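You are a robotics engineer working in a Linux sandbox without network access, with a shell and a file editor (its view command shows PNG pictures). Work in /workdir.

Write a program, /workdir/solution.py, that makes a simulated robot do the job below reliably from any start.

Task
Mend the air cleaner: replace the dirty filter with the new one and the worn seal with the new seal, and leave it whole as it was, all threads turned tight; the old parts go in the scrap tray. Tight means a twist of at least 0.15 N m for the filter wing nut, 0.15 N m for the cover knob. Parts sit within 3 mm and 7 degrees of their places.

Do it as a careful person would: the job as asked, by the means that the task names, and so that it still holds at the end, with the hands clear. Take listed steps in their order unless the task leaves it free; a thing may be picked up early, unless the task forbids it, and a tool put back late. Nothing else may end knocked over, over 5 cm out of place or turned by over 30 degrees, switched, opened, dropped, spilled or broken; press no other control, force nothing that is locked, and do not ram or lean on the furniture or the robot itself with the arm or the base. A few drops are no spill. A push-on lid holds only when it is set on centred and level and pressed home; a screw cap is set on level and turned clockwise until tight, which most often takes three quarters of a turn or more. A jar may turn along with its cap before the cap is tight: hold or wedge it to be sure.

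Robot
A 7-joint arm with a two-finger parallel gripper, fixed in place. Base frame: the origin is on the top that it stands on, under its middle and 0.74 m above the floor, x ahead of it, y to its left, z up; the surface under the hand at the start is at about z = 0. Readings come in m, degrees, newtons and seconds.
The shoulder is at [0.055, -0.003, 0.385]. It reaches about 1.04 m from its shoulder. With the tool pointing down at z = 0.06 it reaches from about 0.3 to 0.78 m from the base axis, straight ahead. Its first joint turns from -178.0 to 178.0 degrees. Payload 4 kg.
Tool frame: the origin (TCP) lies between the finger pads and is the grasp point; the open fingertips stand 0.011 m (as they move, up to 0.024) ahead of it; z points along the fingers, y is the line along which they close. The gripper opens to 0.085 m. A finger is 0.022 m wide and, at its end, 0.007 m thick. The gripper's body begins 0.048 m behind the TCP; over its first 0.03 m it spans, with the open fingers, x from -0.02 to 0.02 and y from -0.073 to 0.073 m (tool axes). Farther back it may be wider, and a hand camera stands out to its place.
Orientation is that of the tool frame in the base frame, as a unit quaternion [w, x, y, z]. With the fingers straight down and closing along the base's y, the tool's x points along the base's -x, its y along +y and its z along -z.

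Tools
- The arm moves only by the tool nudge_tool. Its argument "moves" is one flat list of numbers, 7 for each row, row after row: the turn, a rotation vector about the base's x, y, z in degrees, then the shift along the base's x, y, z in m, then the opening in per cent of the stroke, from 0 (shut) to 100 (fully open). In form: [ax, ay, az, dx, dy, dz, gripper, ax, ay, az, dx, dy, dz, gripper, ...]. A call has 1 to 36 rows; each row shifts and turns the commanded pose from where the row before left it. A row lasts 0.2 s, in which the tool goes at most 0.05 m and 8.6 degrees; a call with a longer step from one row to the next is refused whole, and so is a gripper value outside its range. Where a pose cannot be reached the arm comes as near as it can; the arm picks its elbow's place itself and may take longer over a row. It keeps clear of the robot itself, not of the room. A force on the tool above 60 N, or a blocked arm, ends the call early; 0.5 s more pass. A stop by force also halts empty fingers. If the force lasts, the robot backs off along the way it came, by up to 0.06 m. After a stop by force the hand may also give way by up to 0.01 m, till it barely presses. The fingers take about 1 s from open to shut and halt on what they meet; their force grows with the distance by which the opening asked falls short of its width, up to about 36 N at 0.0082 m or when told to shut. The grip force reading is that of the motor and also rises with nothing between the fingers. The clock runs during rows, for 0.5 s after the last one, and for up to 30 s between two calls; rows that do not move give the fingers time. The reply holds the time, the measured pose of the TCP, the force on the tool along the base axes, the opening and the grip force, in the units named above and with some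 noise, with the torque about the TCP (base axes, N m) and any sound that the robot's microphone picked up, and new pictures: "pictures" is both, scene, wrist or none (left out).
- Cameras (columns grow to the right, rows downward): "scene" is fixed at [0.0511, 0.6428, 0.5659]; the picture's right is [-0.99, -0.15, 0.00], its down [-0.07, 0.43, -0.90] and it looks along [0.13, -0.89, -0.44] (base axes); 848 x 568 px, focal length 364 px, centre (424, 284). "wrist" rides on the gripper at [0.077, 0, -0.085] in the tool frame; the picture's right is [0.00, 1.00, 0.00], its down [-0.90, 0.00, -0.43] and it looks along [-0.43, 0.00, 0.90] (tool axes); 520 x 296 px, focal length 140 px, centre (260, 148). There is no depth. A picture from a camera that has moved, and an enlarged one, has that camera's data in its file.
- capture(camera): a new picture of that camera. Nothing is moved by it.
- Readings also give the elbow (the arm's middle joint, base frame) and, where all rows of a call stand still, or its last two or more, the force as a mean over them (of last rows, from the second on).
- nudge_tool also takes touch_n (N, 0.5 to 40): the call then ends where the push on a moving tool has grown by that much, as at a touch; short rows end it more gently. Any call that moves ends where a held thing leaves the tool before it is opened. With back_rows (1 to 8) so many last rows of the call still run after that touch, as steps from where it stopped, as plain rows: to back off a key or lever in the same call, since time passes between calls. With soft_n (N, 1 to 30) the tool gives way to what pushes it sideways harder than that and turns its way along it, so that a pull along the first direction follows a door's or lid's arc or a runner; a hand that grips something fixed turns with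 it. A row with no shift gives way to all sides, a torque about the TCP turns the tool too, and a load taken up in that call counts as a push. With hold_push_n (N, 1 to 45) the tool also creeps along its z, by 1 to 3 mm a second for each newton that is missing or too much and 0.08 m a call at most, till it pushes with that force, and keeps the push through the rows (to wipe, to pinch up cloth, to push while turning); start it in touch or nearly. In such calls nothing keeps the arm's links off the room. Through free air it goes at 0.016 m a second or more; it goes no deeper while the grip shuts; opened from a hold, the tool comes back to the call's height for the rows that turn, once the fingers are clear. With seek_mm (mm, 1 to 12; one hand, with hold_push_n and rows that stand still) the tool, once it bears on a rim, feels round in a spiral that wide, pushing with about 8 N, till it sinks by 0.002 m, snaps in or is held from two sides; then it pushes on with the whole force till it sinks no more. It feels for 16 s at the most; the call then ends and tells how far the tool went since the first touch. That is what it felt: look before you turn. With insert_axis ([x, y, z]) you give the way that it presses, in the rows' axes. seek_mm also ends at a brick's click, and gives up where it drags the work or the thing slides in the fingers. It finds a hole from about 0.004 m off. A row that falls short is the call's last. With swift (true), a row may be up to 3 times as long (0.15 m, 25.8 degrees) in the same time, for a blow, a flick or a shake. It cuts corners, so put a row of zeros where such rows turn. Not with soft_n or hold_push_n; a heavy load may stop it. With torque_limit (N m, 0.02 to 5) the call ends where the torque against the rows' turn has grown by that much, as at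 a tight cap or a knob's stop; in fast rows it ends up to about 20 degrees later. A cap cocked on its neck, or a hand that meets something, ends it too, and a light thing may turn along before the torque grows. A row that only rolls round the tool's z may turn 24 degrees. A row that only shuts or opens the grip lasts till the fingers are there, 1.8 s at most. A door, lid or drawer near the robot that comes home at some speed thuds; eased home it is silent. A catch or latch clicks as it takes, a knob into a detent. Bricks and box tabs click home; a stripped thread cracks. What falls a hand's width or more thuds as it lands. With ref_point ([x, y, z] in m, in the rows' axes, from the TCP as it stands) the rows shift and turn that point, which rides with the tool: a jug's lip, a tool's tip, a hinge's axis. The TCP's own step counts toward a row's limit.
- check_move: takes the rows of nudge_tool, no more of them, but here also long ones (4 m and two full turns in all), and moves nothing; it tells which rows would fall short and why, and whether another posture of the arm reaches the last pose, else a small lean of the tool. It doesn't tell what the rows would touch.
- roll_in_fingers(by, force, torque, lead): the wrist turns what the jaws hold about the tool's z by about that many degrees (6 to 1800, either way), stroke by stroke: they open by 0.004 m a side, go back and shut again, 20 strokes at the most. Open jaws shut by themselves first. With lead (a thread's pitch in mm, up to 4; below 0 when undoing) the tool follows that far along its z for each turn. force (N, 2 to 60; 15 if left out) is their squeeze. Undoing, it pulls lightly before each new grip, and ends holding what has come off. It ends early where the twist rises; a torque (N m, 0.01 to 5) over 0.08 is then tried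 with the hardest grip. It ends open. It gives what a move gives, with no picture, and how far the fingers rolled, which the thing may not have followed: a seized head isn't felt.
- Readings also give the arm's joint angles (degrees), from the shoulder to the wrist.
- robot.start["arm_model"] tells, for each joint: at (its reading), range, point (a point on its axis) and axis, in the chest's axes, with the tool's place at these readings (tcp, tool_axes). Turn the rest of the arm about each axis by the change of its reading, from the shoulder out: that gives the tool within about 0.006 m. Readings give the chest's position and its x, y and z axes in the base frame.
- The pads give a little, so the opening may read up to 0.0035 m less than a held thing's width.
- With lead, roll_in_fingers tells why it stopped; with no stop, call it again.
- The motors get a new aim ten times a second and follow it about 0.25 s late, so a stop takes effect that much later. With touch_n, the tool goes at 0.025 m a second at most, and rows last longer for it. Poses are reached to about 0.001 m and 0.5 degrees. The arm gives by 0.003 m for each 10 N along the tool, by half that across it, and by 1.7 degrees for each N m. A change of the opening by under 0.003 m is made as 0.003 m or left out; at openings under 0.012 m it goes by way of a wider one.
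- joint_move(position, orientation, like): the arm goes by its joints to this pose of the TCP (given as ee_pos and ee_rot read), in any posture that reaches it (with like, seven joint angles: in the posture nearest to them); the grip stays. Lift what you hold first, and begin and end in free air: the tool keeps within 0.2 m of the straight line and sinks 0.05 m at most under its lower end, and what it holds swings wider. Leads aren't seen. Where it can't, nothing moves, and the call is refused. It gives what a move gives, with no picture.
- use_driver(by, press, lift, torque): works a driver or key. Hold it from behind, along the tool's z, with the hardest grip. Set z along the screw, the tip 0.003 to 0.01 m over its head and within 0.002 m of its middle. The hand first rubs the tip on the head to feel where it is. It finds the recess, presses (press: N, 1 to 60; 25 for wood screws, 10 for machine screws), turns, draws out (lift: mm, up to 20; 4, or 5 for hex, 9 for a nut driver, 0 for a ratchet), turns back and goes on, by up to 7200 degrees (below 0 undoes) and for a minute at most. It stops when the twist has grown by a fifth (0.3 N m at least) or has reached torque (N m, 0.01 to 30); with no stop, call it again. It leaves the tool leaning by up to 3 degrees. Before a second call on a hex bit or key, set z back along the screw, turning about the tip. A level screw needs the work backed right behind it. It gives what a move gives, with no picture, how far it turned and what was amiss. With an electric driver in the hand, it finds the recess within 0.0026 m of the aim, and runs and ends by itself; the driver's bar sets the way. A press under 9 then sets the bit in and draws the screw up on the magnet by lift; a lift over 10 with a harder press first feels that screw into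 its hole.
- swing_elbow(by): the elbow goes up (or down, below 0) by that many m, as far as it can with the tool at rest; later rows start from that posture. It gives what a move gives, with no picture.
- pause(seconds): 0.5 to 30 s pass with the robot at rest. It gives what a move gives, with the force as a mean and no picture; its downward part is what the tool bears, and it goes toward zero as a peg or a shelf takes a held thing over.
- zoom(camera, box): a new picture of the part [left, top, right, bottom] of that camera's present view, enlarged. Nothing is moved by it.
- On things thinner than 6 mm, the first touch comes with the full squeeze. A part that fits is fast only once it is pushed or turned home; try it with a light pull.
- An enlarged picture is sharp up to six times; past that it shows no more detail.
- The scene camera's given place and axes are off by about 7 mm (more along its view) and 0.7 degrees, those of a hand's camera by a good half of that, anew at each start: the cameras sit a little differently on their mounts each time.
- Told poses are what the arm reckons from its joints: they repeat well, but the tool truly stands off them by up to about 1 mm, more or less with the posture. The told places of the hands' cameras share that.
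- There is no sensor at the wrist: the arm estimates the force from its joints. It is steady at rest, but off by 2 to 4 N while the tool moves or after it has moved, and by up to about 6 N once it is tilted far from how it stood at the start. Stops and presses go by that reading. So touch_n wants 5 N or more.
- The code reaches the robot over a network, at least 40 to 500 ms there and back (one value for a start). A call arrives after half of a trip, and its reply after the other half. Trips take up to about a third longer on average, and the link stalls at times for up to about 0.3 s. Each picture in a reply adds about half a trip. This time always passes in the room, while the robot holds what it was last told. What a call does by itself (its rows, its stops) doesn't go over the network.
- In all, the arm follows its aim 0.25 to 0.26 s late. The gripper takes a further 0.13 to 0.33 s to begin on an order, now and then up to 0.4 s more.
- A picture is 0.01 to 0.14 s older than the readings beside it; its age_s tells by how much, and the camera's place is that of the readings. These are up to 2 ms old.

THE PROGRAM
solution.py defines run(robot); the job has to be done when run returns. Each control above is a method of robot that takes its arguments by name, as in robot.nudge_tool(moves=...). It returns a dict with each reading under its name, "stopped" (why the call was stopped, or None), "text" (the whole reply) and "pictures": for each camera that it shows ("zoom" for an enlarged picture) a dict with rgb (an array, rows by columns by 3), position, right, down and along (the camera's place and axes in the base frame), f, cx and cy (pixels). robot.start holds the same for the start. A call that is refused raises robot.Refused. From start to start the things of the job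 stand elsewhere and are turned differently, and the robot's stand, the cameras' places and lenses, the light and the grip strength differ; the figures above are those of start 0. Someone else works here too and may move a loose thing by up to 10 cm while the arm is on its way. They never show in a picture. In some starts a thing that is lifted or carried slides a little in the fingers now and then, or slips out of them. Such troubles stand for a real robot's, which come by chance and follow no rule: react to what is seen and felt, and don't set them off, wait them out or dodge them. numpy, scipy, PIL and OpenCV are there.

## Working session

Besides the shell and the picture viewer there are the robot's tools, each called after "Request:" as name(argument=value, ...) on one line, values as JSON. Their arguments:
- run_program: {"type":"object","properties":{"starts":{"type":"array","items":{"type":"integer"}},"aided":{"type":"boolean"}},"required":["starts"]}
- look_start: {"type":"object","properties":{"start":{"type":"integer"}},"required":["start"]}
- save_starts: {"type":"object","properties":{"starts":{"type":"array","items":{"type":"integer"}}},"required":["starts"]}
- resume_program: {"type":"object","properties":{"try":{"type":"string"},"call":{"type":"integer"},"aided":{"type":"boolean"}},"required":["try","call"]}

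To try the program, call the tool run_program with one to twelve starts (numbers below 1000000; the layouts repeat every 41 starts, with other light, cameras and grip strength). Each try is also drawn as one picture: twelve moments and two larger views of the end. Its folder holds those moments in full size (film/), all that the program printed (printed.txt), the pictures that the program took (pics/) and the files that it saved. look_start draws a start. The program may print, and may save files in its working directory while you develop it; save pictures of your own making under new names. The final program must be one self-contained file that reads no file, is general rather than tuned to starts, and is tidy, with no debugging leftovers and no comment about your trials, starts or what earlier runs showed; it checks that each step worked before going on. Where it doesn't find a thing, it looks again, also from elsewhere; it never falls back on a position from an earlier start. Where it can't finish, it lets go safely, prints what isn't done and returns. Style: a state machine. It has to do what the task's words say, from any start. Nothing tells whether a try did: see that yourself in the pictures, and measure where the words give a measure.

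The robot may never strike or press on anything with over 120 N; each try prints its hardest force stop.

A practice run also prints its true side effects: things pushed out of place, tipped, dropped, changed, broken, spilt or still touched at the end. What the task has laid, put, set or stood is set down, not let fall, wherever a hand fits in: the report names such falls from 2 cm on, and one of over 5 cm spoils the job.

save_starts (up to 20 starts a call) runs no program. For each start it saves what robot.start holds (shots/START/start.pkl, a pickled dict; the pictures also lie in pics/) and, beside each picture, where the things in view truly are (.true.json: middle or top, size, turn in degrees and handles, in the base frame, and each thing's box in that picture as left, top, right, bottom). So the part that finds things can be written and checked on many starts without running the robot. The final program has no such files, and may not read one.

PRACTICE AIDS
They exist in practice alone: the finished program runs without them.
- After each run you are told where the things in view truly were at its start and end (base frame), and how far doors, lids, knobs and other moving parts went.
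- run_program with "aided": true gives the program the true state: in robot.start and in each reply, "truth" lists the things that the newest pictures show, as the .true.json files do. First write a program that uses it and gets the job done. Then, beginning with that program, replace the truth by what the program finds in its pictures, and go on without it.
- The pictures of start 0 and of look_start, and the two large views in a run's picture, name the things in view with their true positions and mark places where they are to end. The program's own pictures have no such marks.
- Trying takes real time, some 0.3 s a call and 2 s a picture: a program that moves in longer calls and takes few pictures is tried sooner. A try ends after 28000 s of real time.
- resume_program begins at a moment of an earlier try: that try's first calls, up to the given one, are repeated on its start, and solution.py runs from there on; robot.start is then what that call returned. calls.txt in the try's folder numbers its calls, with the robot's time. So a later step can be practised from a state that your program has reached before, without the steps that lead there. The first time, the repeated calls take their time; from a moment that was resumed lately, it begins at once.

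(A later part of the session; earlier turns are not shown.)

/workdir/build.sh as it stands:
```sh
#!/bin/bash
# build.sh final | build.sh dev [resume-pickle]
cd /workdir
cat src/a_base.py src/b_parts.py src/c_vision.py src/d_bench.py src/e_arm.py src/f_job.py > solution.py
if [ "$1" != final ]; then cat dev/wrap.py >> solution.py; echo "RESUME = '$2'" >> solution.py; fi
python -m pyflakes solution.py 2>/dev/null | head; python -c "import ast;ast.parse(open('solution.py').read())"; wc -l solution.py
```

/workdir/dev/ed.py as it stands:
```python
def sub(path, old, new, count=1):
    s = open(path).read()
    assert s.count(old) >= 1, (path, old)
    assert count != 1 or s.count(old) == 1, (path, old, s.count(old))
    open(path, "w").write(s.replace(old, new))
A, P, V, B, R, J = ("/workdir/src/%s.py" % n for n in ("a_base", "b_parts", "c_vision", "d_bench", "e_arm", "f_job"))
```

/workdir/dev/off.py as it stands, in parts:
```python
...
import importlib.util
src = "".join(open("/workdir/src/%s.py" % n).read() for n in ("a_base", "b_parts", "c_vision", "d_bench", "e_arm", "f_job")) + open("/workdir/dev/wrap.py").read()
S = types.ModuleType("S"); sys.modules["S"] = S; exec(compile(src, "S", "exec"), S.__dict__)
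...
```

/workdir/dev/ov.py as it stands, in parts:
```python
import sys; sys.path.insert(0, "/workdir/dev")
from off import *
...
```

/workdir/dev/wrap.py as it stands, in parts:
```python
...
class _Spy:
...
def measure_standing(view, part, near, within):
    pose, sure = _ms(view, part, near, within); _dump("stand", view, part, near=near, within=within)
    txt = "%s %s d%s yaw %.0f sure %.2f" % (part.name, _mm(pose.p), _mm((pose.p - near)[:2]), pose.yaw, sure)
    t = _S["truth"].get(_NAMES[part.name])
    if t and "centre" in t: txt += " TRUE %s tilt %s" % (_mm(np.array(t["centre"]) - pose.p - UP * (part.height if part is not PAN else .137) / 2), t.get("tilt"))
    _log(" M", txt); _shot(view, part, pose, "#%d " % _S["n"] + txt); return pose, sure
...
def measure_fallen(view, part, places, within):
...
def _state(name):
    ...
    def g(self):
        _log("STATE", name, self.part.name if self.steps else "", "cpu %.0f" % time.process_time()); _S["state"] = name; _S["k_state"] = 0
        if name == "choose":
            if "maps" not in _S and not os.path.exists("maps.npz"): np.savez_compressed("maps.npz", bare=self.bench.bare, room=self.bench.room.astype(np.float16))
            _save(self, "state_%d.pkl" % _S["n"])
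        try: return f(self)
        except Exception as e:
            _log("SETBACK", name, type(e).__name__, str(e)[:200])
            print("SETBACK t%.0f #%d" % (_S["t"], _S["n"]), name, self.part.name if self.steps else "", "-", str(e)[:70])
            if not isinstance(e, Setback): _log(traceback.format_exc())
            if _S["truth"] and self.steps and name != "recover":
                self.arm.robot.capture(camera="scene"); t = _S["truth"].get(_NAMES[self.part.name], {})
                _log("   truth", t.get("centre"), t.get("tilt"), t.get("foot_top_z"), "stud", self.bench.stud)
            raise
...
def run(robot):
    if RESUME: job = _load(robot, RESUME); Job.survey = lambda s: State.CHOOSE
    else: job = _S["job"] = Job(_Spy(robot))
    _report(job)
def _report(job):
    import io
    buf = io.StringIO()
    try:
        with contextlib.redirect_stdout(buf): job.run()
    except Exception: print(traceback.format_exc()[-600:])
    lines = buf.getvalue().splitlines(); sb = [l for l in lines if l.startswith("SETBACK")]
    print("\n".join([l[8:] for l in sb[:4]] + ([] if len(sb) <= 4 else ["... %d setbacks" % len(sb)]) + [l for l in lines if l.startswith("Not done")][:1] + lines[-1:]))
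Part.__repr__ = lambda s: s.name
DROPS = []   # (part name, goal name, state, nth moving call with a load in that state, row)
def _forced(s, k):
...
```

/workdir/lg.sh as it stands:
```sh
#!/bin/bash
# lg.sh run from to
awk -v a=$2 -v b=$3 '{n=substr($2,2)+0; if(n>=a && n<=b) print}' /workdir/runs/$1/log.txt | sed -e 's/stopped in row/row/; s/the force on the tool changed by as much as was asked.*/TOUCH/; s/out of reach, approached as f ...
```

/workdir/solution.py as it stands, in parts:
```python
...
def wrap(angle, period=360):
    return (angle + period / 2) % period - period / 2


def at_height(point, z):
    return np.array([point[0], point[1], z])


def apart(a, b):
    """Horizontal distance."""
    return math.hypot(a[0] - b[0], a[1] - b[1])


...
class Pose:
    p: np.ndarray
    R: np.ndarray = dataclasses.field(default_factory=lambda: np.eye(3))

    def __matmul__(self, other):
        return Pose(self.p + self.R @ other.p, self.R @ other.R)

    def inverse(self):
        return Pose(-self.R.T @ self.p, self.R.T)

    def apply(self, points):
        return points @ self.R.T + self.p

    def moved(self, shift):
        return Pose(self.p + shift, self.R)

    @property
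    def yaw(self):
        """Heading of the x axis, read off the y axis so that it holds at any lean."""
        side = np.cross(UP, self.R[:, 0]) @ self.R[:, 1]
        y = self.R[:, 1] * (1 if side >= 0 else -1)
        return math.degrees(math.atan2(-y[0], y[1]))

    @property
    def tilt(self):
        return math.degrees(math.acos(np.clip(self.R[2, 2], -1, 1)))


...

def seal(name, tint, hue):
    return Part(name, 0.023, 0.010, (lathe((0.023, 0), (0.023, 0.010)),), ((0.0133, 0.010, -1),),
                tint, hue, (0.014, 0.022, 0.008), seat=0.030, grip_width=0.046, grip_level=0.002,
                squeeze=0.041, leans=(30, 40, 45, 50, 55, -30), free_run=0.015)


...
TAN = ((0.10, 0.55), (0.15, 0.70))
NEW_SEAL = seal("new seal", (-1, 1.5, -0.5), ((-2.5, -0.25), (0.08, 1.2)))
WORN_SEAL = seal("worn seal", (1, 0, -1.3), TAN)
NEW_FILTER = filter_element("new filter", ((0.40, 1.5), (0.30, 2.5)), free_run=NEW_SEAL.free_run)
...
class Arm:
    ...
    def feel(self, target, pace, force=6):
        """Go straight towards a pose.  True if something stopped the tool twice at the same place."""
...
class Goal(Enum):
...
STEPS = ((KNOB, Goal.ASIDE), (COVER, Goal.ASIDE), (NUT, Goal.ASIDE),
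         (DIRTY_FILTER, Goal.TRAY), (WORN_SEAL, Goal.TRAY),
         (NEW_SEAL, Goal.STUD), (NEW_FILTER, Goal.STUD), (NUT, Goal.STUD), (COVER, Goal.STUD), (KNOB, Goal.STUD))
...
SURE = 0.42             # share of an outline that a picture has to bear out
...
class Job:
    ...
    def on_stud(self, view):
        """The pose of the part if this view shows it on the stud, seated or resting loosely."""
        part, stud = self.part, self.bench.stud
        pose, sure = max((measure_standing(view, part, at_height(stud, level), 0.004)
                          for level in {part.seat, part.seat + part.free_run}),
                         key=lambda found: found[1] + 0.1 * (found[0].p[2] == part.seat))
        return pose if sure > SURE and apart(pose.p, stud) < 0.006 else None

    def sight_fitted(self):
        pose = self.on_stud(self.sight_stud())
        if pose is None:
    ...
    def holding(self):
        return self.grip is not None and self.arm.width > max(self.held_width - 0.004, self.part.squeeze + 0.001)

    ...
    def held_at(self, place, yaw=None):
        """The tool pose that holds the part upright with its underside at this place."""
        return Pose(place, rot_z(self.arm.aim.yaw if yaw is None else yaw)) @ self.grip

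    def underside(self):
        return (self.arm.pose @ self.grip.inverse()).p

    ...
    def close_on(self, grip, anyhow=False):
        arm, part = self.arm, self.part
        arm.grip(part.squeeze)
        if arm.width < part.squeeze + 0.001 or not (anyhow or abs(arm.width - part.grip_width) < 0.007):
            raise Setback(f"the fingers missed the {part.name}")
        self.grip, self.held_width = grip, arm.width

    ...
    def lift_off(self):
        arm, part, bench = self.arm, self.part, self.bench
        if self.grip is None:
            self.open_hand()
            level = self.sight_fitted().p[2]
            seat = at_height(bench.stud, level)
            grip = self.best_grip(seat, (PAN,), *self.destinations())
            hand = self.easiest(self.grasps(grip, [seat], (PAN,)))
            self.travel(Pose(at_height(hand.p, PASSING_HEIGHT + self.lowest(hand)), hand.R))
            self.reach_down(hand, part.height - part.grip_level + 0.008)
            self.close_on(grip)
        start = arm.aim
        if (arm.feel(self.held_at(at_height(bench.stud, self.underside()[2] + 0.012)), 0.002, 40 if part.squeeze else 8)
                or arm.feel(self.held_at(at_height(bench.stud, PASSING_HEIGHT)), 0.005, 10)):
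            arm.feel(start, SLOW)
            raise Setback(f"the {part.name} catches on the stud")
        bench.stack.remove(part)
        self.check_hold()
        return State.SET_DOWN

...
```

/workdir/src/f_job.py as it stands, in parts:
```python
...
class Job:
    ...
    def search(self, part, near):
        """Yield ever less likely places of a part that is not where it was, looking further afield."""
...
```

```bash
cd /workdir && ./lg.sh 042_start12 380 402 | cut -c1-150; echo; ./lg.sh 042_start18 122 139 | cut -c1-150; echo;  ./lg.sh 042_start22 310 332 | cut -c1-150
```

```text
 695.2 #380 n 1 [294.1 18.7 87.2] yaw -39.6 lean -30.2 F [-0.4, 0.1, -0.8] T 0.04 w 71.6 ff 0 j 1 -22 38 -5 
 695.2 #381 P [800.5 -312.2 26.4] rel 0 lean 30 cost 0.01
 697.0 #382 n 5 [293.8 18.8 185.0] yaw -39.7 lean -30.1 F [0.5, 0.7, -0.5] T 0.06 w 71.6 ff 0 j 3 -18 54 -11 
 699.4 #383 n 9 [499.9 -127.6 184.2] yaw -42.9 lean -0.1 F [-0.7, 1.3, 1.1] T 0.06 w 71.6 ff 0 j 12 -10 43 -16 
 701.1 #384 n 6 [582.1 -184.7 184.4] yaw -19.5 lean -0.1 F [-0.2, 0.9, 0.0] T 0.13 w 71.6 ff 0 j 6 -5 54 4 
 703.5 #385 n 9 [800.7 -313.0 184.7] yaw -22.9 lean 29.7 F [0.4, 0.6, 0.3] T -0.14 w 71.6 ff 0 j 5 -8 34 5 
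 706.6 #386 n 13 [801.4 -312.8 84.5] yaw -22.9 lean 29.8 F [0.1, 0.4, 1.4] T 0.01 w 71.6 ff 0 j 4 -9 25 5 
 707.8 #387 n 3 [800.2 -312.4 84.6] yaw -22.9 lean 29.8 F [0.9, 0.2, 1.1] T 0.0 w 71.6 ff 0 j 4 -9 25 5 
 707.8 #388 M new seal [805.3 -315.9 0.0] d[0.5 -1.9] yaw -6 sure 0.76 TRUE [-0.3 -0.1 0.0] tilt 0
 709.8 #389 n 7 [801.1 -314.7 42.1] yaw -22.9 lean 29.8 F [1.2, 0.3, 0.4] T -0.06 w 71.6 ff 0 j 4 -9 22 6 
 711.7 #390 n 6 {'tn': 6} [801.1 -314.2 26.4] yaw -22.9 lean 29.8 F [0.2, -0.8, 1.0] T -0.01 w 71.6 ff 0 j 4 -9 21 6 
 713.6 #391 n 1 [801.0 -314.2 26.8] yaw -22.9 lean 29.8 F [-0.4, -0.7, 1.2] T 0.0 w 41.9 ff 6 j 4 -9 21 6 
 713.6 #391 SETBACK pick_up Setback the fingers missed the new seal
 713.6 #392 truth [0.805, -0.316, 0.005] 0 [0.0, 0.01] stud [ 0.5154 -0.157 0. ]
 713.6 #392 STATE recover new seal cpu 31
 715.2 #393 n 1 [801.0 -314.2 26.8] yaw -22.9 lean 29.8 F [-0.1, -0.9, 0.7] T -0.02 w 76.9 ff 0 j 4 -9 21 6 
 717.8 #394 n 10 [800.4 -314.2 183.0] yaw -22.9 lean 29.9 F [1.3, 0.3, 0.2] T -0.13 w 76.9 ff 0 j 5 -8 34 5 
 717.8 #394 STATE choose new seal cpu 31
 717.8 #394 STATE find new seal cpu 31
 717.8 #395 P [709.7 -273.4 320.0] rel -0 lean 15 cost 0.50
 720.0 #396 n 7 [709.7 -273.2 320.7] yaw -22.9 lean 15.1 F [1.1, -0.2, 0.4] T -0.02 w 76.9 ff 0 j 7 -6 66 2 
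 721.1 #397 n 3 [709.5 -273.7 319.9] yaw -22.9 lean 15.0 F [1.4, 0.2, 0.6] T -0.03 w 76.9 ff 0 j 7 -6 66 3 
 721.1 #398 M spot new seal [805.4 -315.7] 1.01 [719.2 -82.9] 0.09 [776.7 -154.7] 0.07 TRUE [0.805, -0.316, 0.005]
 721.1 #399 P [729.9 -281.8 181.8] rel -0 lean 15 cost 0.50
 723.2 #400 n 6 [729.6 -281.9 181.4] yaw -22.9 lean 15.0 F [1.6, 0.6, 1.5] T -0.14 w 76.9 ff 0 j 6 -6 51 3 
 723.2 #401 M fallen new seal mid [805.5 -315.8 5.0] tilt 0 sure 0.70 levels [0.0] TRUE [-0.5 -0.2 0.0] tilt 0
 723.2 #401 STATE choose new seal cpu 31
 723.2 #401 STATE pick_up new seal cpu 31
 724.6 #402 n 1 [729.5 -281.9 181.5] yaw -22.9 lean 15.0 F [1.5, 0.5, 1.4] T -0.13 w 70.9 ff 0 j 6 -6 51 3 

 243.4 #122 M held cover d[0.0 0.4 0.3] pitch -0.0 sure 0.93 TRUE [0.5 -0.1 0.4] tilt 0
 243.4 #122 STATE set_down cover cpu 6
 243.4 #123 P [403.2 -397.7 274.2] rel 0 lean 0 cost 0.00
 245.0 #124 n 3 [566.3 -257.2 273.9] yaw -26.8 lean -0.1 F [0.3, -3.0, -1.5] T -0.11 w 38.7 ff 45 j -7 5 68 -3 
 248.4 #125 n 14 [402.6 -398.0 274.5] yaw -48.8 lean 0.3 F [-0.5, -3.4, -1.8] T -0.02 w 38.7 ff 45 j -1 0 62 0 
 249.6 #126 n 3 [402.9 -397.8 273.7] yaw -49.3 lean -0.1 F [-0.7, -2.4, -2.3] T 0.1 w 38.7 ff 44 j -1 0 63 0 
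 249.6 #128 P [460.3 -459.8 109.2] rel -0 lean 0 cost 0.00
 252.3 #129 n 7 [460.4 -459.8 274.2] yaw -49.3 lean -0.1 F [-0.9, -3.0, -0.7] T -0.18 w 3.3 ff 1 j -1 0 74 0 row 7: the held thing left the tool; the 
 252.3 #129 text time: 252.3 | ee_pos: [0.4604, -0.4598, 0.2742] | ee_rot: [-0.003, 0.909, -0.417, 0.0] | force: [-0.9, -3.0, -0.7] | torque: [0.33, -
 252.3 #129 SETBACK set_down Setback row 7: the held thing left the tool; the commanded pose is now the measured one
 252.3 #130 truth [0.466, -0.405, 0.054] 6 [-0.002, 0.11] stud [ 0.5667 -0.257 0. ]
 252.3 #130 STATE recover cover cpu 7
 254.4 #131 n 1 [460.3 -459.7 273.8] yaw -49.3 lean -0.1 F [-0.8, -3.4, -0.7] T -0.17 w 70.4 ff 0 j -1 0 74 0 
 254.4 #131 STATE choose cover cpu 7
 254.4 #131 STATE find cover cpu 7
 254.4 #132 P [417.9 -413.8 320.0] rel 0 lean 0 cost 0.00
 256.0 #133 n 4 [418.0 -413.2 320.4] yaw -48.8 lean -0.0 F [0.8, -3.8, -0.1] T -0.17 w 70.4 ff 0 j -1 1 72 0 
 257.3 #134 n 3 [417.5 -414.2 319.7] yaw -48.8 lean 0.1 F [0.6, -1.5, -0.1] T -0.12 w 70.4 ff 0 j -1 0 72 0 
 257.3 #135 M spot cover [464.1 -393.9] 1.98 [482.6 -431.0] 0.52 [501.2 -375.3] 0.46 TRUE [0.467, -0.395, 0.049]
 257.3 #136 P [418.1 -351.8 181.4] rel 0 lean 0 cost 0.00
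 259.4 #137 n 6 [418.1 -351.7 180.9] yaw -44.4 lean -0.0 F [-0.5, -4.0, -1.2] T 0.09 w 70.4 ff 0 j -2 1 46 -1 
 259.4 #138 M fallen cover mid [466.2 -394.9 49.0] tilt 0 sure 0.99 levels [0.0] TRUE [0.8 -0.1 0.0] tilt 0
 259.4 #138 STATE choose cover cpu 7
 259.4 #138 STATE choose wing nut cpu 7
 259.4 #138 STATE unscrew wing nut cpu 7
 261.5 #139 n 1 [417.8 -352.0 180.9] yaw -44.5 lean -0.0 F [-0.2, -3.9, -1.3] T 0.11 w 49.3 ff 0 j -2 1 46 -1 

 654.5 #310 n 7 {'tn': 6} [428.7 -279.5 53.6] yaw -36.9 lean -0.0 F [0.2, 1.3, 0.6] T 0.03 w 83.2 ff 0 j 22 -38 30 34 
 656.7 #311 n 1 [428.8 -279.7 53.7] yaw -37.3 lean -0.0 F [0.2, 0.8, -0.2] T 0.02 w 56.1 ff 28 j 23 -38 30 33 
 658.4 #312 n 5 [428.4 -279.2 73.6] yaw -37.3 lean -0.0 F [0.7, 1.3, -1.5] T -0.16 w 56.1 ff 29 j 24 -36 33 32 
 658.4 #313 M held new filter d[0.3 -0.2 -0.0] pitch -0.0 sure 0.86 TRUE [-0.4 0.3 0.1] tilt 0
 658.4 #313 STATE fit new filter cpu 15
 658.4 #314 P [523.2 -174.0 218.5] rel 1 lean 0 cost 0.00
 661.8 #315 n 10 [429.1 -279.1 201.7] yaw -37.2 lean -0.1 F [-1.1, -1.0, 0.3] T -0.12 w 0.0 ff 16 j 33 -26 49 23 row 9: the held thing left the tool; 
 661.8 #315 text time: 661.8 | ee_pos: [0.4291, -0.2791, 0.2017] | ee_rot: [-0.002, 0.948, -0.319, 0.0] | force: [-1.1, -1.0, 0.3] | torque: [0.2, -0.
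 661.8 #315 SETBACK fit Setback row 9: the held thing left the tool; the commanded pose is now the measured one
 661.8 #316 truth [0.428, -0.279, 0.024] 0 [0.0, 0.048] stud [ 0.5887 -0.1914 0. ]
 661.8 #316 STATE recover new filter cpu 15
 664.2 #317 n 1 [429.1 -279.0 201.6] yaw -37.2 lean 0.0 F [-1.5, -0.9, 0.0] T -0.12 w 85.1 ff 0 j 33 -26 49 23 
 664.2 #317 STATE choose new filter cpu 15
 664.2 #317 STATE find new filter cpu 15
 664.2 #318 P [372.0 -243.0 320.0] rel 1 lean 0 cost 0.00
 666.5 #319 n 6 [371.7 -242.7 320.3] yaw -37.2 lean 0.1 F [0.2, -0.8, -0.2] T -0.19 w 85.1 ff 0 j 39 -14 61 15 
 668.1 #320 . swing 0 {'by': 0.3} [372.0 -243.1 320.0] yaw -37.2 lean 0.0 F [0.0, -2.7, 0.5] T -0.21 w 85.1 ff 0 j 22 -7 60 9 oor 
 668.1 #321 M spot new filter [429.6 -278.8] 1.00 [596.4 -32.3] 0.47 [183.1 -369.4] 0.45 TRUE [0.428, -0.279, 0.024]
 668.1 #322 P [372.1 -242.9 176.0] rel 1 lean 0 cost 0.00
 673.0 #323 n 17 [372.5 -242.6 175.7] yaw -37.2 lean -0.1 F [-0.1, -0.2, 1.1] T 0.03 w 85.1 ff 0 j 17 -15 35 16 
 673.0 #324 M fallen new filter mid [428.4 -278.4 24.0] tilt 0 sure 0.92 levels [0.0] TRUE [-0.4 -0.6 0.0] tilt 0
 673.0 #324 STATE choose new filter cpu 16
 673.0 #324 STATE pick_up new filter cpu 16
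 674.6 #325 n 1 [372.6 -242.5 176.0] yaw -37.2 lean -0.1 F [-0.1, -0.1, 1.3] T 0.03 w 85.1 ff 0 j 17 -15 35 16 
 674.6 #326 P [428.4 -278.4 53.5] rel 0 lean 0 cost 0.00
 676.3 #327 n 3 [372.5 -242.6 177.1] yaw -37.2 lean -0.1 F [0.3, 0.4, 0.7] T -0.03 w 85.1 ff 0 j 17 -15 35 16 
 677.9 #328 n 4 [428.7 -278.2 176.4] yaw -37.2 lean -0.2 F [-2.0, 1.0, -0.1] T -0.09 w 85.1 ff 0 j 17 -15 43 14 
 680.2 #329 n 8 [428.3 -278.1 117.5] yaw -37.2 lean -0.1 F [-1.3, 0.5, 3.3] T 0.07 w 85.1 ff 0 j 14 -18 34 16 
 680.2 #330 M new filter [428.3 -278.6 0.0] d[-0.1 -0.2] yaw -4 sure 0.91 TRUE [-0.3 -0.4 0.0] tilt 0
 682.7 #331 n 7 [427.9 -278.3 75.0] yaw -37.2 lean -0.1 F [0.3, -0.6, 1.5] T 0.03 w 85.1 ff 0 j 12 -19 29 17 
 684.0 #332 n 3 [428.1 -278.3 75.3] yaw -37.2 lean -0.1 F [0.1, -0.5, 1.7] T 0.03 w 85.1 ff 0 j 12 -19 29 17 
```

```bash
cd /workdir && for r in runs/042_* runs/040_* runs/039_*; do echo -n "$r: "; awk '/STATE pick_up new seal/{f=1} /STATE choose new seal/{f=0} f' $r/log.txt | grep -oE "w 4[0-9]\.[0-9] ff [0-9]+" | tr '\n' ';' ; echo; done | sed 's/w //g; s/ ff /\//g'; grep -h -oE "w (3[89]|4[01])\.[0-9] ff [0-9]{1} " runs/04*/log.txt | sort | uniq -c | sort -k3,3n | tr '\n' ';'
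```

```text
runs/042_start12: 41.9/6;42.2/5;42.2/5;42.2/4;42.2/5;42.2/5;42.2/4;42.2/5;44.6/11;
runs/042_start13: 42.4/4;42.4/4;42.4/5;42.4/5;42.4/5;42.4/5;42.4/4;42.4/4;44.5/18;
runs/042_start16: 42.7/8;42.7/8;42.7/8;42.7/8;42.7/8;42.7/8;42.7/8;45.8/21;
runs/042_start18: 42.5/6;42.5/6;42.5/6;42.5/7;42.5/6;42.5/6;42.5/6;44.9/15;
runs/042_start19: 42.9/6;42.9/5;42.9/5;42.9/6;42.9/5;42.9/6;42.9/5;42.9/5;45.1/13;
runs/042_start21: 43.5/6;43.5/6;43.5/6;43.5/6;43.5/6;43.5/6;43.5/5;43.5/6;45.3/11;43.2/6;43.2/5;43.2/5;43.2/5;43.2/6;43.2/5;43.2/5;43.2/5;43.2/6;44.7/10;
runs/042_start22: 42.9/6;42.9/6;42.9/6;42.9/6;42.9/6;42.9/6;42.9/6;42.9/6;42.9/6;44.9/14;
runs/042_start36: 42.9/5;42.9/5;42.2/5;42.9/5;42.2/5;42.2/5;42.2/5;42.9/5;45.2/14;
runs/042_start6: 43.2/6;43.2/6;43.2/6;43.2/6;43.2/6;43.2/6;43.2/7;43.2/6;45.6/18;
runs/042_start8: 43.2/4;43.2/4;43.2/5;43.2/4;43.2/4;43.2/5;43.2/4;43.2/4;45.2/10;
runs/040_start0: 43.2/7;43.2/6;43.2/6;43.2/7;43.2/7;43.2/7;43.2/7;43.2/7;43.2/7;43.2/7;43.5/6;43.5/5;43.5/6;43.5/6;43.5/6;43.5/6;43.5/5;43.5/5;45.9/16;
runs/040_start14: 42.8/6;42.8/6;42.8/7;42.8/7;42.8/6;42.8/6;42.8/7;42.8/7;45.5/16;
runs/040_start25: 42.9/5;42.9/6;42.9/5;42.9/5;42.9/6;42.9/6;42.9/6;42.9/5;42.9/5;44.7/10;
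runs/040_start3: 43.2/6;43.2/6;43.2/5;43.2/5;42.9/4;42.9/3;42.9/5;42.9/4;42.9/4;44.5/9;
runs/040_start31: 42.9/5;42.9/5;42.9/4;42.9/5;42.9/5;42.9/5;42.9/5;42.9/4;44.8/11;
runs/040_start36: 42.2/5;42.2/5;42.2/5;42.2/6;42.2/5;42.2/4;42.2/4;42.2/4;42.2/4;42.2/4;42.2/4;42.9/6;42.9/6;42.9/6;42.9/6;42.9/6;42.9/6;42.9/6;42.9/6;42.9/5;42.9/5;42.9/6;45.9/16;
runs/040_start6: 43.2/6;43.2/6;43.2/6;43.2/5;43.2/5;43.2/6;43.2/6;43.2/5;43.2/6;45.6/18;
runs/040_start8: 42.9/5;42.9/5;42.9/6;42.9/5;42.9/6;42.9/6;42.9/5;42.9/6;45.2/10;
runs/039_start15: 42.9/6;42.5/6;42.5/6;42.5/7;42.5/6;42.5/7;42.5/6;42.5/7;42.5/6;42.5/6;45.9/26;
runs/039_start2: 43.2/4;43.2/4;43.2/4;43.2/4;43.2/4;43.2/4;43.2/4;45.4/10;
      5 w 38.3 ff 0 ;     61 w 38.4 ff 0 ;      6 w 38.7 ff 0 ;     10 w 38.9 ff 0 ;      1 w 39.9 ff 1 ;      2 w 39.9 ff 0 ;      1 w 40.3 ff 0 ;     14 w 40.9 ff 0 ;      4 w 41.1 ff 0 ;      1 w 41.2 ff 0 ;      8 w 41.3 ff 0 ;     14 w 41.5 ff 0 ;      1 w 41.9 ff 6 ;
```

```bash
cd /workdir && cat > /tmp/t1.py <<'EOF'
import sys; sys.path.insert(0, "/workdir/dev")
from ed import *
sub(P, """def seal(name, tint, hue):""", """def seal(name, tint, hue, squeeze):""")
sub(P, """                squeeze=0.041, leans""", """                squeeze=squeeze, leans""")
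sub(P, """((-2.5, -0.25), (0.08, 1.2)))""", """((-2.5, -0.25), (0.08, 1.2)), squeeze=0.041)""")
sub(P, """(1, 0, -1.3), TAN)""", """(1, 0, -1.3), TAN, squeeze=0.035)""")
sub(R, """    @property
    def twist(self):""", """    @property
    def clasps(self):
        \"\"\"True if something keeps the fingers from the opening asked.\"\"\"
        return self.width > 0.005 and (self.width > self.opening + 0.001 or self.reading["finger_force"] > 2.5)

    @property
    def load(self):
        return -self.reading["force"][2]

    @property
    def twist(self):""")
sub(J, """self.grip is not None and self.arm.width > max(self.held_width - 0.004, self.part.squeeze + 0.001)""",
 """self.grip is not None and self.arm.clasps and self.arm.width > self.held_width - 0.004""")
sub(J, """        if arm.width < part.squeeze + 0.001 or not (anyhow or abs(arm.width - part.grip_width) < 0.007):""",
 """        if not arm.clasps or not (anyhow or abs(arm.width - part.grip_width) < 0.007):""")
sub(J, """        part, stud = self.part, self.bench.stud
        pose, sure = max((measure_standing(view, part, at_height(stud, level), 0.004)
                          for level in {part.seat, part.seat + part.free_run}),
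                         key=lambda found: found[1] + 0.1 * (found[0].p[2] == part.seat))
        return pose if sure > SURE and apart(pose.p, stud) < 0.006 else None
""", """        part, stud = self.part, self.bench.stud
        places = [at_height(stud, level) for level in {part.seat, part.seat + part.free_run}]
        pose, sure = max((measure_standing(view, part, place, 0.004) for place in places),
                         key=lambda found: found[1] + 0.1 * (found[0].p[2] == part.seat))
        if sure < SURE:
            pose, sure = measure_fallen(view, part, places, 0.004)
        return pose if sure > SURE and apart(pose.p, stud) < 0.006 and pose.tilt < 15 else None
""")
sub(J, """        start = arm.aim
        if (arm.feel(self.held_at(at_height(bench.stud, self.underside()[2] + 0.012)), 0.002, 40 if part.squeeze else 8)
                or arm.feel(""", """        start, load = arm.aim, arm.load
        if (arm.feel(self.held_at(at_height(bench.stud, self.underside()[2] + 0.025)), 0.002, 40 if part.squeeze else 8)
                or arm.load > load + 8 or arm.feel(""")
EOF
python /tmp/t1.py; cat >> dev/wrap.py <<'EOF'
def random_drops(robot, count, salt=0, only=None):
    rng = np.random.default_rng(int(robot.start["pictures"]["scene"]["rgb"].sum()) + salt)
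    pool = []
    for part, goal in STEPS:
        if only and part.name not in only: continue
        pool += [(part.name, goal.name, "fit", rng.integers(1, 5), rng.integers(1, 14))] if goal is Goal.STUD else [
            (part.name, goal.name, "set_down", rng.integers(1, 4), rng.integers(1, 14)) if rng.random() < .7 else (part.name, goal.name, "lift_off", 2, rng.integers(8, 26))]
    for k in rng.permutation(len(pool))[:count]: DROPS.append(pool[k])
EOF
python - <<'EOF'
import sys; sys.path.insert(0, "/workdir/dev")
from ed import *
W="/workdir/dev/wrap.py"
sub(W, """    else: job = _S["job"] = Job(_Spy(robot))
""", """    else: job = _S["job"] = Job(_Spy(robot))
    if NDROPS: random_drops(robot, *NDROPS)
""")
sub(W, "DROPS = []   #", "NDROPS = ()\nDROPS = []   #")
sub(W, """for l in sb[:4]] + ([] if len(sb) <= 4 else""", """for l in sb[:6]] + ([] if len(sb) <= 6 else""")
sub(W, """str(e)[:70])""", """str(e).replace("stopped in row", "r")[:44])""")
EOF
./build.sh dev; echo "NDROPS = (3,)" >> solution.py
```

```text
1997 solution.py
```

Request:
run_program(starts=[23,24,27,29,33,34,35,37,39,40,1,4], aided=true)

```text
start 23: the program ran to its end; ended at 1724 s after 800 calls; force stops 0; side effects: none; picture: runs/045_start23/film.png
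truly, at the start (base frame, m): air cleaner base middle [0.186, -0.471, 0.069], turned -104.0 degrees; new seal middle [0.178, -0.676, 0.005], turned 39.0 degrees; new filter middle [0.002, -0.682, 0.024], turned 126.0 degrees; air cleaner cover middle [0.186, -0.471, 0.079], turned -104.0 degrees; cover knob middle [0.186, -0.471, 0.139], turned -104.0 degrees; scrap tray top [0.22, -0.19, 0.004], turned -90.0 degrees; scrap tray middle [0.22, -0.19, 0.015], turned -90.0 degrees; air cleaner leaflet middle [0.462, -0.585, 0.133], turned -91.0 degrees
truly, at the end (base frame, m): air cleaner base middle [0.186, -0.472, 0.069], turned -104.0 degrees; air cleaner cover middle [0.186, -0.472, 0.079], turned -103.0 degrees; cover knob middle [0.186, -0.472, 0.139], turned -120.0 degrees; dirty filter middle [0.24, -0.233, 0.028], turned -81.0 degrees; scrap tray middle [0.22, -0.19, 0.015], turned -90.0 degrees; air cleaner leaflet middle [0.462, -0.585, 0.133], turned -91.0 degrees
t230 #98 set_down knob - FORCED DROP: the held thing left the tool
t755 #334 set_down worn seal - FORCED DROP: the held thing left the tool
t886 #401 fit new seal - FORCED DROP: the held thing left the tool
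t990 #457 pick_up new seal - the fingers missed the new seal
The air cleaner is mended.

start 24: the program ran to its end; ended at 1716 s after 1022 calls; force stops 0; side effects: none; picture: runs/045_start24/film.png
truly, at the start (base frame, m): air cleaner base middle [0.472, 0.413, 0.069], turned 10.0 degrees; new seal middle [0.476, 0.71, 0.005], turned -163.0 degrees; new filter middle [0.648, 0.592, 0.024], turned 145.0 degrees; air cleaner cover middle [0.472, 0.413, 0.079], turned 10.0 degrees; cover knob middle [0.472, 0.413, 0.139], turned 10.0 degrees; scrap tray top [0.191, 0.29, 0.004], turned 45.0 degrees
truly, at the end (base frame, m): air cleaner base middle [0.472, 0.413, 0.069], turned 9.0 degrees; air cleaner cover middle [0.472, 0.413, 0.079], turned 10.0 degrees; cover knob middle [0.472, 0.413, 0.139], turned 141.0 degrees; dirty filter middle [0.224, 0.324, 0.028], turned 43.0 degrees; worn seal middle [0.172, 0.273, 0.009], turned -28.0 degrees; scrap tray top [0.191, 0.29, 0.004], turned 45.0 degrees; scrap tray middle [0.191, 0.29, 0.015], turned 45.0 degrees
t254 #129 set_down cover - FORCED DROP: the held thing left the tool
t608 #320 fit new seal - FORCED DROP: the held thing left the tool
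t995 #526 fit cover - FORCED DROP: the held thing left the tool
t1092 #603 press cover - the air cleaner is not to be found
t1193 #682 press cover - the air cleaner is not to be found
t1293 #760 lift_off cover - the air cleaner is not to be found
... 7 setbacks
The air cleaner is mended.

start 27: the program ran to its end; ended at 844 s after 465 calls; force stops 0; side effects: none; picture: runs/045_start27/film.png
truly, at the start (base frame, m): air cleaner base middle [0.529, -0.28, 0.069], turned -68.0 degrees; new seal middle [0.632, -0.565, 0.005], turned 131.0 degrees; new filter middle [0.633, -0.453, 0.024], turned 38.0 degrees; air cleaner cover middle [0.529, -0.28, 0.079], turned -68.0 degrees; cover knob middle [0.529, -0.28, 0.139], turned -68.0 degrees; scrap tray top [0.396, -0.085, 0.004], turned -45.0 degrees; scrap tray middle [0.396, -0.085, 0.015], turned -45.0 degrees
truly, at the end (base frame, m): air cleaner base middle [0.529, -0.28, 0.069], turned -68.0 degrees; new seal middle [0.632, -0.565, 0.005], turned 131.0 degrees; new filter middle [0.633, -0.454, 0.024], turned 38.0 degrees; air cleaner cover middle [0.224, -0.376, 0.052], turned -109.0 degrees; filter wing nut middle [0.529, -0.28, 0.096], turned -68.0 degrees; cover knob middle [0.382, -0.327, 0.012], turned -59.0 degrees; dirty filter middle [0.529, -0.28, 0.064], turned -68.0 degrees; scrap tray top [0.396, -0.085, 0.004], turned -45.0 degrees; air cleaner leaflet middle [0.673, -0.089, 0.133], turned -47.0 degrees; scrap tray middle [0.396, -0.085, 0.015], turned -45.0 degrees
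t226 #93 lift_off knob - FORCED DROP: the held thing left the tool
t367 #157 set_down cover - FORCED DROP: the held thing left the tool
t424 #192 rescue cover - the fingers missed the cover
t566 #285 find cover - the cover is not to be found
t700 #373 find cover - the cover is not to be found
t838 #462 find cover - the cover is not to be found
Not done: the cover is not set aside.
Stopped by: the cover is not to be found

start 29: the program ran to its end; ended at 788 s after 466 calls; force stops 0; side effects: ac cover on the floor; picture: runs/045_start29/film.png
truly, at the start (base frame, m): air cleaner base middle [0.661, 0.048, 0.069], turned 158.0 degrees; new seal middle [0.518, -0.124, 0.005], turned -124.0 degrees; new filter middle [0.402, -0.193, 0.024], turned 46.0 degrees; air cleaner cover middle [0.661, 0.048, 0.079], turned 158.0 degrees; cover knob middle [0.661, 0.048, 0.139], turned 158.0 degrees; scrap tray top [0.86, -0.17, 0.004], turned 180.0 degrees
truly, at the end (base frame, m): air cleaner base middle [0.661, 0.048, 0.069], turned 158.0 degrees; new seal middle [0.518, -0.124, 0.005], turned -124.0 degrees; new filter middle [0.402, -0.193, 0.024], turned 46.0 degrees; air cleaner cover middle [0.086, 1.818, -0.693], turned -80.0 degrees; filter wing nut middle [0.661, 0.048, 0.096], turned 158.0 degrees; cover knob middle [0.576, -0.024, 0.012], turned -69.0 degrees; dirty filter middle [0.661, 0.048, 0.064], turned 158.0 degrees; scrap tray top [0.86, -0.17, 0.004], turned 180.0 degrees; air cleaner leaflet middle [0.559, -0.446, 0.133], turned -177.0 degrees
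t210 #96 set_down knob - FORCED DROP: the held thing left the tool
t250 #125 set_down cover - FORCED DROP: the held thing left the tool
t384 #211 find cover - the cover is not to be found
t518 #296 find cover - the cover is not to be found
t654 #379 find cover - the cover is not to be found
t784 #463 find cover - the cover is not to be found
Not done: the cover is not set aside.
Stopped by: the cover is not to be found

start 33: the program ran to its end; ended at 2247 s after 1143 calls; force stops 0; side effects: none; picture: runs/045_start33/film.png
truly, at the start (base frame, m): air cleaner base middle [0.532, -0.236, 0.069], turned -58.0 degrees; new seal middle [0.653, -0.405, 0.005], turned 38.0 degrees; new filter middle [0.485, -0.447, 0.024], turned -156.0 degrees; air cleaner cover middle [0.532, -0.236, 0.079], turned -58.0 degrees; cover knob middle [0.532, -0.236, 0.139], turned -58.0 degrees; scrap tray top [0.29, -0.05, 0.004], turned -45.0 degrees; scrap tray middle [0.29, -0.05, 0.015], turned -45.0 degrees
truly, at the end (base frame, m): air cleaner base middle [0.532, -0.237, 0.069], turned -58.0 degrees; new filter middle [0.533, -0.237, 0.073], turned -155.0 degrees; air cleaner cover middle [0.21, -0.229, 0.049], turned -95.0 degrees; filter wing nut middle [0.334, -0.409, 0.009], turned 22.0 degrees; cover knob middle [0.4, -0.32, 0.012], turned -20.0 degrees; dirty filter middle [0.32, -0.08, 0.028], turned -63.0 degrees; worn seal middle [0.253, -0.014, 0.009], turned -80.0 degrees; scrap tray top [0.29, -0.05, 0.004], turned -45.0 degrees; air cleaner leaflet middle [0.686, 0.0, 0.133], turned -40.0 degrees; scrap tray middle [0.29, -0.05, 0.015], turned -45.0 degrees
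t249 #119 set_down cover - r 21: the held thing left the tool; the comm
t428 #196 set_down wing nut - FORCED DROP: the held thing left the tool
t621 #289 find wing nut - it found no way there; nothing moved
t731 #350 set_down worn seal - FORCED DROP: the held thing left the tool
t763 #370 lift_off worn seal - the worn seal does not sit in the fingers
t959 #475 fit new filter - FORCED DROP: the held thing left the tool
... 22 setbacks
Not done: the new filter is not fitted.
Stopped by: the new filter does not go home

start 34: the program ran to its end; ended at 704 s after 355 calls; force stops 0; side effects: none; picture: runs/045_start34/film.png
truly, at the start (base frame, m): air cleaner base middle [0.469, -0.266, 0.069], turned 15.0 degrees; new seal middle [0.7, -0.306, 0.005], turned -33.0 degrees; new filter middle [0.557, -0.452, 0.024], turned 128.0 degrees; air cleaner cover middle [0.469, -0.266, 0.079], turned 15.0 degrees; cover knob middle [0.469, -0.266, 0.139], turned 15.0 degrees; scrap tray top [0.325, -0.014, 0.004], turned -45.0 degrees; air cleaner leaflet middle [0.748, -0.095, 0.133], turned -44.0 degrees; scrap tray middle [0.325, -0.014, 0.015], turned -45.0 degrees
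truly, at the end (base frame, m): air cleaner base middle [0.469, -0.266, 0.069], turned 15.0 degrees; new seal middle [0.43, -0.45, 0.005], turned -95.0 degrees; new filter middle [0.557, -0.452, 0.024], turned 128.0 degrees; air cleaner cover middle [0.471, 0.111, 0.049], turned 63.0 degrees; filter wing nut middle [0.538, -0.268, 0.015], turned 45.0 degrees; cover knob middle [0.301, -0.321, 0.012], turned 59.0 degrees; dirty filter middle [0.469, -0.266, 0.064], turned 15.0 degrees; scrap tray top [0.325, -0.014, 0.004], turned -45.0 degrees; air cleaner leaflet middle [0.748, -0.095, 0.133], turned -44.0 degrees; scrap tray middle [0.325, -0.014, 0.015], turned -45.0 degrees
t457 #201 set_down wing nut - FORCED DROP: the held thing left the tool
t500 #229 lay_aside new seal - r 4: the held thing left the tool; the comma
t576 #273 rescue wing nut - there is no room to take the wing nut
t593 #285 rescue wing nut - there is no room to take the wing nut
t608 #295 rescue wing nut - there is no room to take the wing nut
t624 #305 rescue wing nut - there is no room to take the wing nut
... 11 setbacks
Not done: the wing nut is not set aside.
Stopped by: there is no room to take the wing nut

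start 35: the program ran to its end; ended at 1522 s after 674 calls; force stops 0; side effects: none; picture: runs/045_start35/film.png
truly, at the start (base frame, m): air cleaner base middle [0.468, -0.274, 0.069], turned -31.0 degrees; new seal middle [0.59, -0.527, 0.005], turned -178.0 degrees; new filter middle [0.605, -0.382, 0.024], turned -143.0 degrees; air cleaner cover middle [0.468, -0.274, 0.079], turned -31.0 degrees; cover knob middle [0.468, -0.274, 0.139], turned -31.0 degrees; scrap tray top [0.325, -0.085, 0.004], turned -45.0 degrees; scrap tray middle [0.325, -0.085, 0.015], turned -45.0 degrees; air cleaner leaflet middle [0.751, -0.155, 0.133], turned -39.0 degrees
truly, at the end (base frame, m): air cleaner base middle [0.468, -0.274, 0.069], turned -31.0 degrees; air cleaner cover middle [0.467, -0.273, 0.079], turned -38.0 degrees; cover knob middle [0.468, -0.274, 0.139], turned 5.0 degrees; dirty filter middle [0.37, -0.102, 0.028], turned -30.0 degrees; worn seal middle [0.309, -0.065, 0.009], turned -41.0 degrees; scrap tray top [0.325, -0.085, 0.004], turned -45.0 degrees; scrap tray middle [0.325, -0.085, 0.015], turned -45.0 degrees; air cleaner leaflet middle [0.751, -0.155, 0.133], turned -39.0 degrees
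t234 #94 set_down knob - FORCED DROP: the held thing left the tool
t585 #250 lift_off worn seal - FORCED DROP: the held thing left the tool
t1019 #445 fit cover - FORCED DROP: the held thing left the tool
t1124 #500 pick_up knob - the knob is not where it was
The air cleaner is mended.

start 37: the program ran to its end; ended at 1686 s after 863 calls; force stops 0; side effects: none; picture: runs/045_start37/film.png
truly, at the start (base frame, m): air cleaner base middle [0.402, -0.27, 0.069], turned 3.0 degrees; new seal middle [0.666, -0.476, 0.005], turned -13.0 degrees; new filter middle [0.707, -0.354, 0.024], turned -78.0 degrees; air cleaner cover middle [0.402, -0.27, 0.079], turned 3.0 degrees; cover knob middle [0.402, -0.27, 0.139], turned 3.0 degrees; scrap tray top [0.29, -0.05, 0.004], turned -45.0 degrees
truly, at the end (base frame, m): air cleaner base middle [0.402, -0.27, 0.069], turned 3.0 degrees; air cleaner cover middle [0.401, -0.27, 0.079], turned -2.0 degrees; cover knob middle [0.402, -0.27, 0.139], turned 145.0 degrees; dirty filter middle [0.319, -0.078, 0.028], turned 10.0 degrees; worn seal middle [0.272, -0.033, 0.009], turned 3.0 degrees; scrap tray top [0.29, -0.049, 0.004], turned -45.0 degrees; scrap tray middle [0.29, -0.049, 0.015], turned -45.0 degrees
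t247 #120 lift_off cover - FORCED DROP: the held thing left the tool
t602 #304 pick_up new seal - r 3: the held thing left the tool; the comma
t690 #352 pick_up new seal - r 1: the held thing left the tool; the comma
t726 #379 fit new seal - FORCED DROP: the held thing left the tool
t752 #399 rescue new seal - r 1: the held thing left the tool; the comma
t780 #419 pick_up new seal - the fingers missed the new seal
... 7 setbacks
The air cleaner is mended.

start 39: the program ran to its end; ended at 1189 s after 595 calls; force stops 0; side effects: ac knob on the floor; picture: runs/045_start39/film.png
truly, at the start (base frame, m): air cleaner base middle [0.513, -0.196, 0.069], turned -85.0 degrees; new seal middle [0.646, -0.291, 0.005], turned 168.0 degrees; new filter middle [0.42, -0.423, 0.024], turned -81.0 degrees; air cleaner cover middle [0.513, -0.196, 0.079], turned -85.0 degrees; cover knob middle [0.513, -0.196, 0.139], turned -85.0 degrees; scrap tray top [0.325, -0.014, 0.004], turned -45.0 degrees; scrap tray middle [0.325, -0.014, 0.015], turned -45.0 degrees
truly, at the end (base frame, m): air cleaner base middle [0.513, -0.196, 0.069], turned -85.0 degrees; new seal middle [0.646, -0.291, 0.005], turned 168.0 degrees; new filter middle [0.42, -0.423, 0.024], turned -81.0 degrees; air cleaner cover middle [0.513, -0.196, 0.079], turned -85.0 degrees; scrap tray top [0.325, -0.014, 0.004], turned -45.0 degrees; scrap tray middle [0.325, -0.014, 0.015], turned -45.0 degrees
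t237 #102 set_down knob - FORCED DROP: the held thing left the tool
t438 #212 find knob - the knob is not to be found
t553 #271 rescue knob - out of reach, approached as far as the arm c
t673 #337 rescue knob - the fingers missed the knob
t784 #396 rescue knob - the fingers missed the knob
t980 #489 find knob - the knob is not to be found
... 7 setbacks
Not done: the knob is not set aside.
Stopped by: the knob is not to be found

start 40: the program ran to its end; ended at 1971 s after 943 calls; force stops 0; side effects: none; picture: runs/045_start40/film.png
truly, at the start (base frame, m): air cleaner base middle [0.496, -0.276, 0.069], turned 19.0 degrees; new seal middle [0.619, -0.502, 0.005], turned -87.0 degrees; new filter middle [0.649, -0.386, 0.024], turned 169.0 degrees; air cleaner cover middle [0.496, -0.276, 0.079], turned 19.0 degrees; cover knob middle [0.496, -0.276, 0.139], turned 19.0 degrees; scrap tray top [0.361, -0.05, 0.004], turned -45.0 degrees
truly, at the end (base frame, m): air cleaner base middle [0.495, -0.276, 0.069], turned 19.0 degrees; air cleaner cover middle [0.495, -0.276, 0.079], turned -150.0 degrees; cover knob middle [0.495, -0.276, 0.139], turned 56.0 degrees; dirty filter middle [0.405, -0.063, 0.028], turned 40.0 degrees; worn seal middle [0.324, -0.01, 0.009], turned 3.0 degrees; scrap tray top [0.36, -0.046, 0.004], turned -44.0 degrees; scrap tray middle [0.36, -0.046, 0.015], turned -44.0 degrees
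t235 #100 set_down knob - FORCED DROP: the held thing left the tool
t642 #292 fit new seal - FORCED DROP: the held thing left the tool
t1018 #471 fit cover - FORCED DROP: the held thing left the tool
t1121 #531 rescue cover - r 7: the held thing left the tool; the comma
t1179 #559 rescue cover - r 5: the held thing left the tool; the comma
t1183 #562 recover cover - out of reach, approached as far as the arm c
... 9 setbacks
The air cleaner is mended.

start 1: the program ran to its end; ended at 1387 s after 735 calls; force stops 0; side effects: none; picture: runs/045_start1/film.png
truly, at the start (base frame, m): air cleaner base middle [0.221, -0.435, 0.069], turned -58.0 degrees; new seal middle [0.338, -0.714, 0.005], turned -31.0 degrees; new filter middle [0.206, -0.607, 0.024], turned -58.0 degrees; air cleaner cover middle [0.221, -0.435, 0.079], turned -58.0 degrees; cover knob middle [0.221, -0.435, 0.139], turned -58.0 degrees; scrap tray top [0.22, -0.19, 0.004], turned -90.0 degrees; air cleaner leaflet middle [0.5, -0.52, 0.133], turned -94.0 degrees; scrap tray middle [0.22, -0.19, 0.015], turned -90.0 degrees
truly, at the end (base frame, m): air cleaner base middle [0.221, -0.434, 0.069], turned -58.0 degrees; new filter middle [0.221, -0.435, 0.064], turned -60.0 degrees; air cleaner cover middle [0.42, -0.18, 0.049], turned -62.0 degrees; filter wing nut middle [0.094, -0.395, 0.009], turned 95.0 degrees; cover knob middle [0.08, -0.51, 0.012], turned -13.0 degrees; dirty filter middle [0.24, -0.237, 0.028], turned -40.0 degrees; worn seal middle [0.222, -0.164, 0.009], turned -78.0 degrees; scrap tray top [0.22, -0.19, 0.004], turned -90.0 degrees
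t264 #127 set_down cover - FORCED DROP: the held thing left the tool
t721 #361 fit new filter - FORCED DROP: the held thing left the tool
t778 #395 fit wing nut - FORCED DROP: the held thing left the tool
Not done: the knob is not set aside.
Stopped by: FORCED DROP: the held thing left the tool

start 4: the program ran to its end; ended at 1033 s after 584 calls; force stops 0; side effects: ac seal old was dropped, not set down; picture: runs/045_start4/film.png
truly, at the start (base frame, m): air cleaner base middle [0.444, -0.382, 0.069], turned -59.0 degrees; new seal middle [0.772, -0.266, 0.005], turned -94.0 degrees; new filter middle [0.681, -0.307, 0.024], turned -34.0 degrees; air cleaner cover middle [0.444, -0.382, 0.079], turned -59.0 degrees; cover knob middle [0.444, -0.382, 0.139], turned -59.0 degrees; scrap tray top [0.396, -0.085, 0.004], turned -45.0 degrees
truly, at the end (base frame, m): air cleaner base middle [0.444, -0.382, 0.069], turned -59.0 degrees; new seal middle [0.773, -0.266, 0.005], turned -95.0 degrees; new filter middle [0.302, -0.242, 0.024], turned -26.0 degrees; air cleaner cover middle [0.54, 0.2, 0.049], turned 13.0 degrees; filter wing nut middle [0.591, -0.16, 0.009], turned -42.0 degrees; cover knob middle [0.56, -0.268, 0.012], turned -122.0 degrees; dirty filter middle [0.364, -0.052, 0.028], turned -31.0 degrees; worn seal middle [0.773, -0.247, 0.014], turned -111.0 degrees
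t214 #101 set_down knob - FORCED DROP: the held thing left the tool
t250 #125 lay_aside knob - r 10: the held thing left the tool; the comm
t564 #282 lift_off wing nut - FORCED DROP: the held thing left the tool
t636 #327 lift_off dirty filter - FORCED DROP: the held thing left the tool
t723 #381 set_down worn seal - r 11: the held thing left the tool; the comm
t826 #448 find worn seal - the worn seal is not to be found
... 8 setbacks
Not done: the worn seal is not put in the scrap tray.
Stopped by: the worn seal is not to be found
```

```bash
cd /workdir && cat > dev/drops.py <<'EOF'
import sys, re, glob, numpy as np
for run in sys.argv[1:]:
  for f in sorted(glob.glob("/workdir/runs/%s*/log.txt" % run)):
    L = open(f).read().splitlines(); part = None; grip_t = 0
    for i, l in enumerate(L):
        m = re.search(r"STATE (\w+) (.*) cpu", l)
        if m: st, part = m.groups()
        if " . nudge 1 " in l and not re.search(r"ff [012] ", l): grip_t = float(l.split()[0])
        if "SETBACK" in l and "left the tool" in l:
            prev = [k for k in L[:i] if " . nudge" in k][-1]; p = np.array(re.search(r"\[(\S+) (\S+) (\S+)\] yaw", prev).groups(), float)
            nxt = [re.search(r"TRUE \[(0\.\d+|-0\.\d+|\d\.\d+), (\S+), (\S+)\]", k) for k in L[i:i + 60] if "M spot" in k]
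            tl = [re.search(r"TRUE .* tilt (\d+)", k) for k in L[i:i + 160] if "M fallen" in k]
            q = np.array(nxt[0].groups(), float) * 1e3 if nxt and nxt[0] else None
            print(f.split("/")[-2][4:], l.split()[1], "F" if "FORCED" in l else "real", st, part, "dt %.0f" % (float(l.split()[0]) - grip_t), "z %.0f" % p[2], "went %.0f z %.0f" % (np.hypot(*(q - p)[:2]), q[2]) if q is not None else "-", "tilt", tl[0].group(1) if tl and tl[0] else "-")
EOF
python dev/drops.py 045 042 040 039 | column -t
```

```text
bash: column: command not found
Exception ignored on flushing sys.stdout:
BrokenPipeError: [Errno 32] Broken pipe
```

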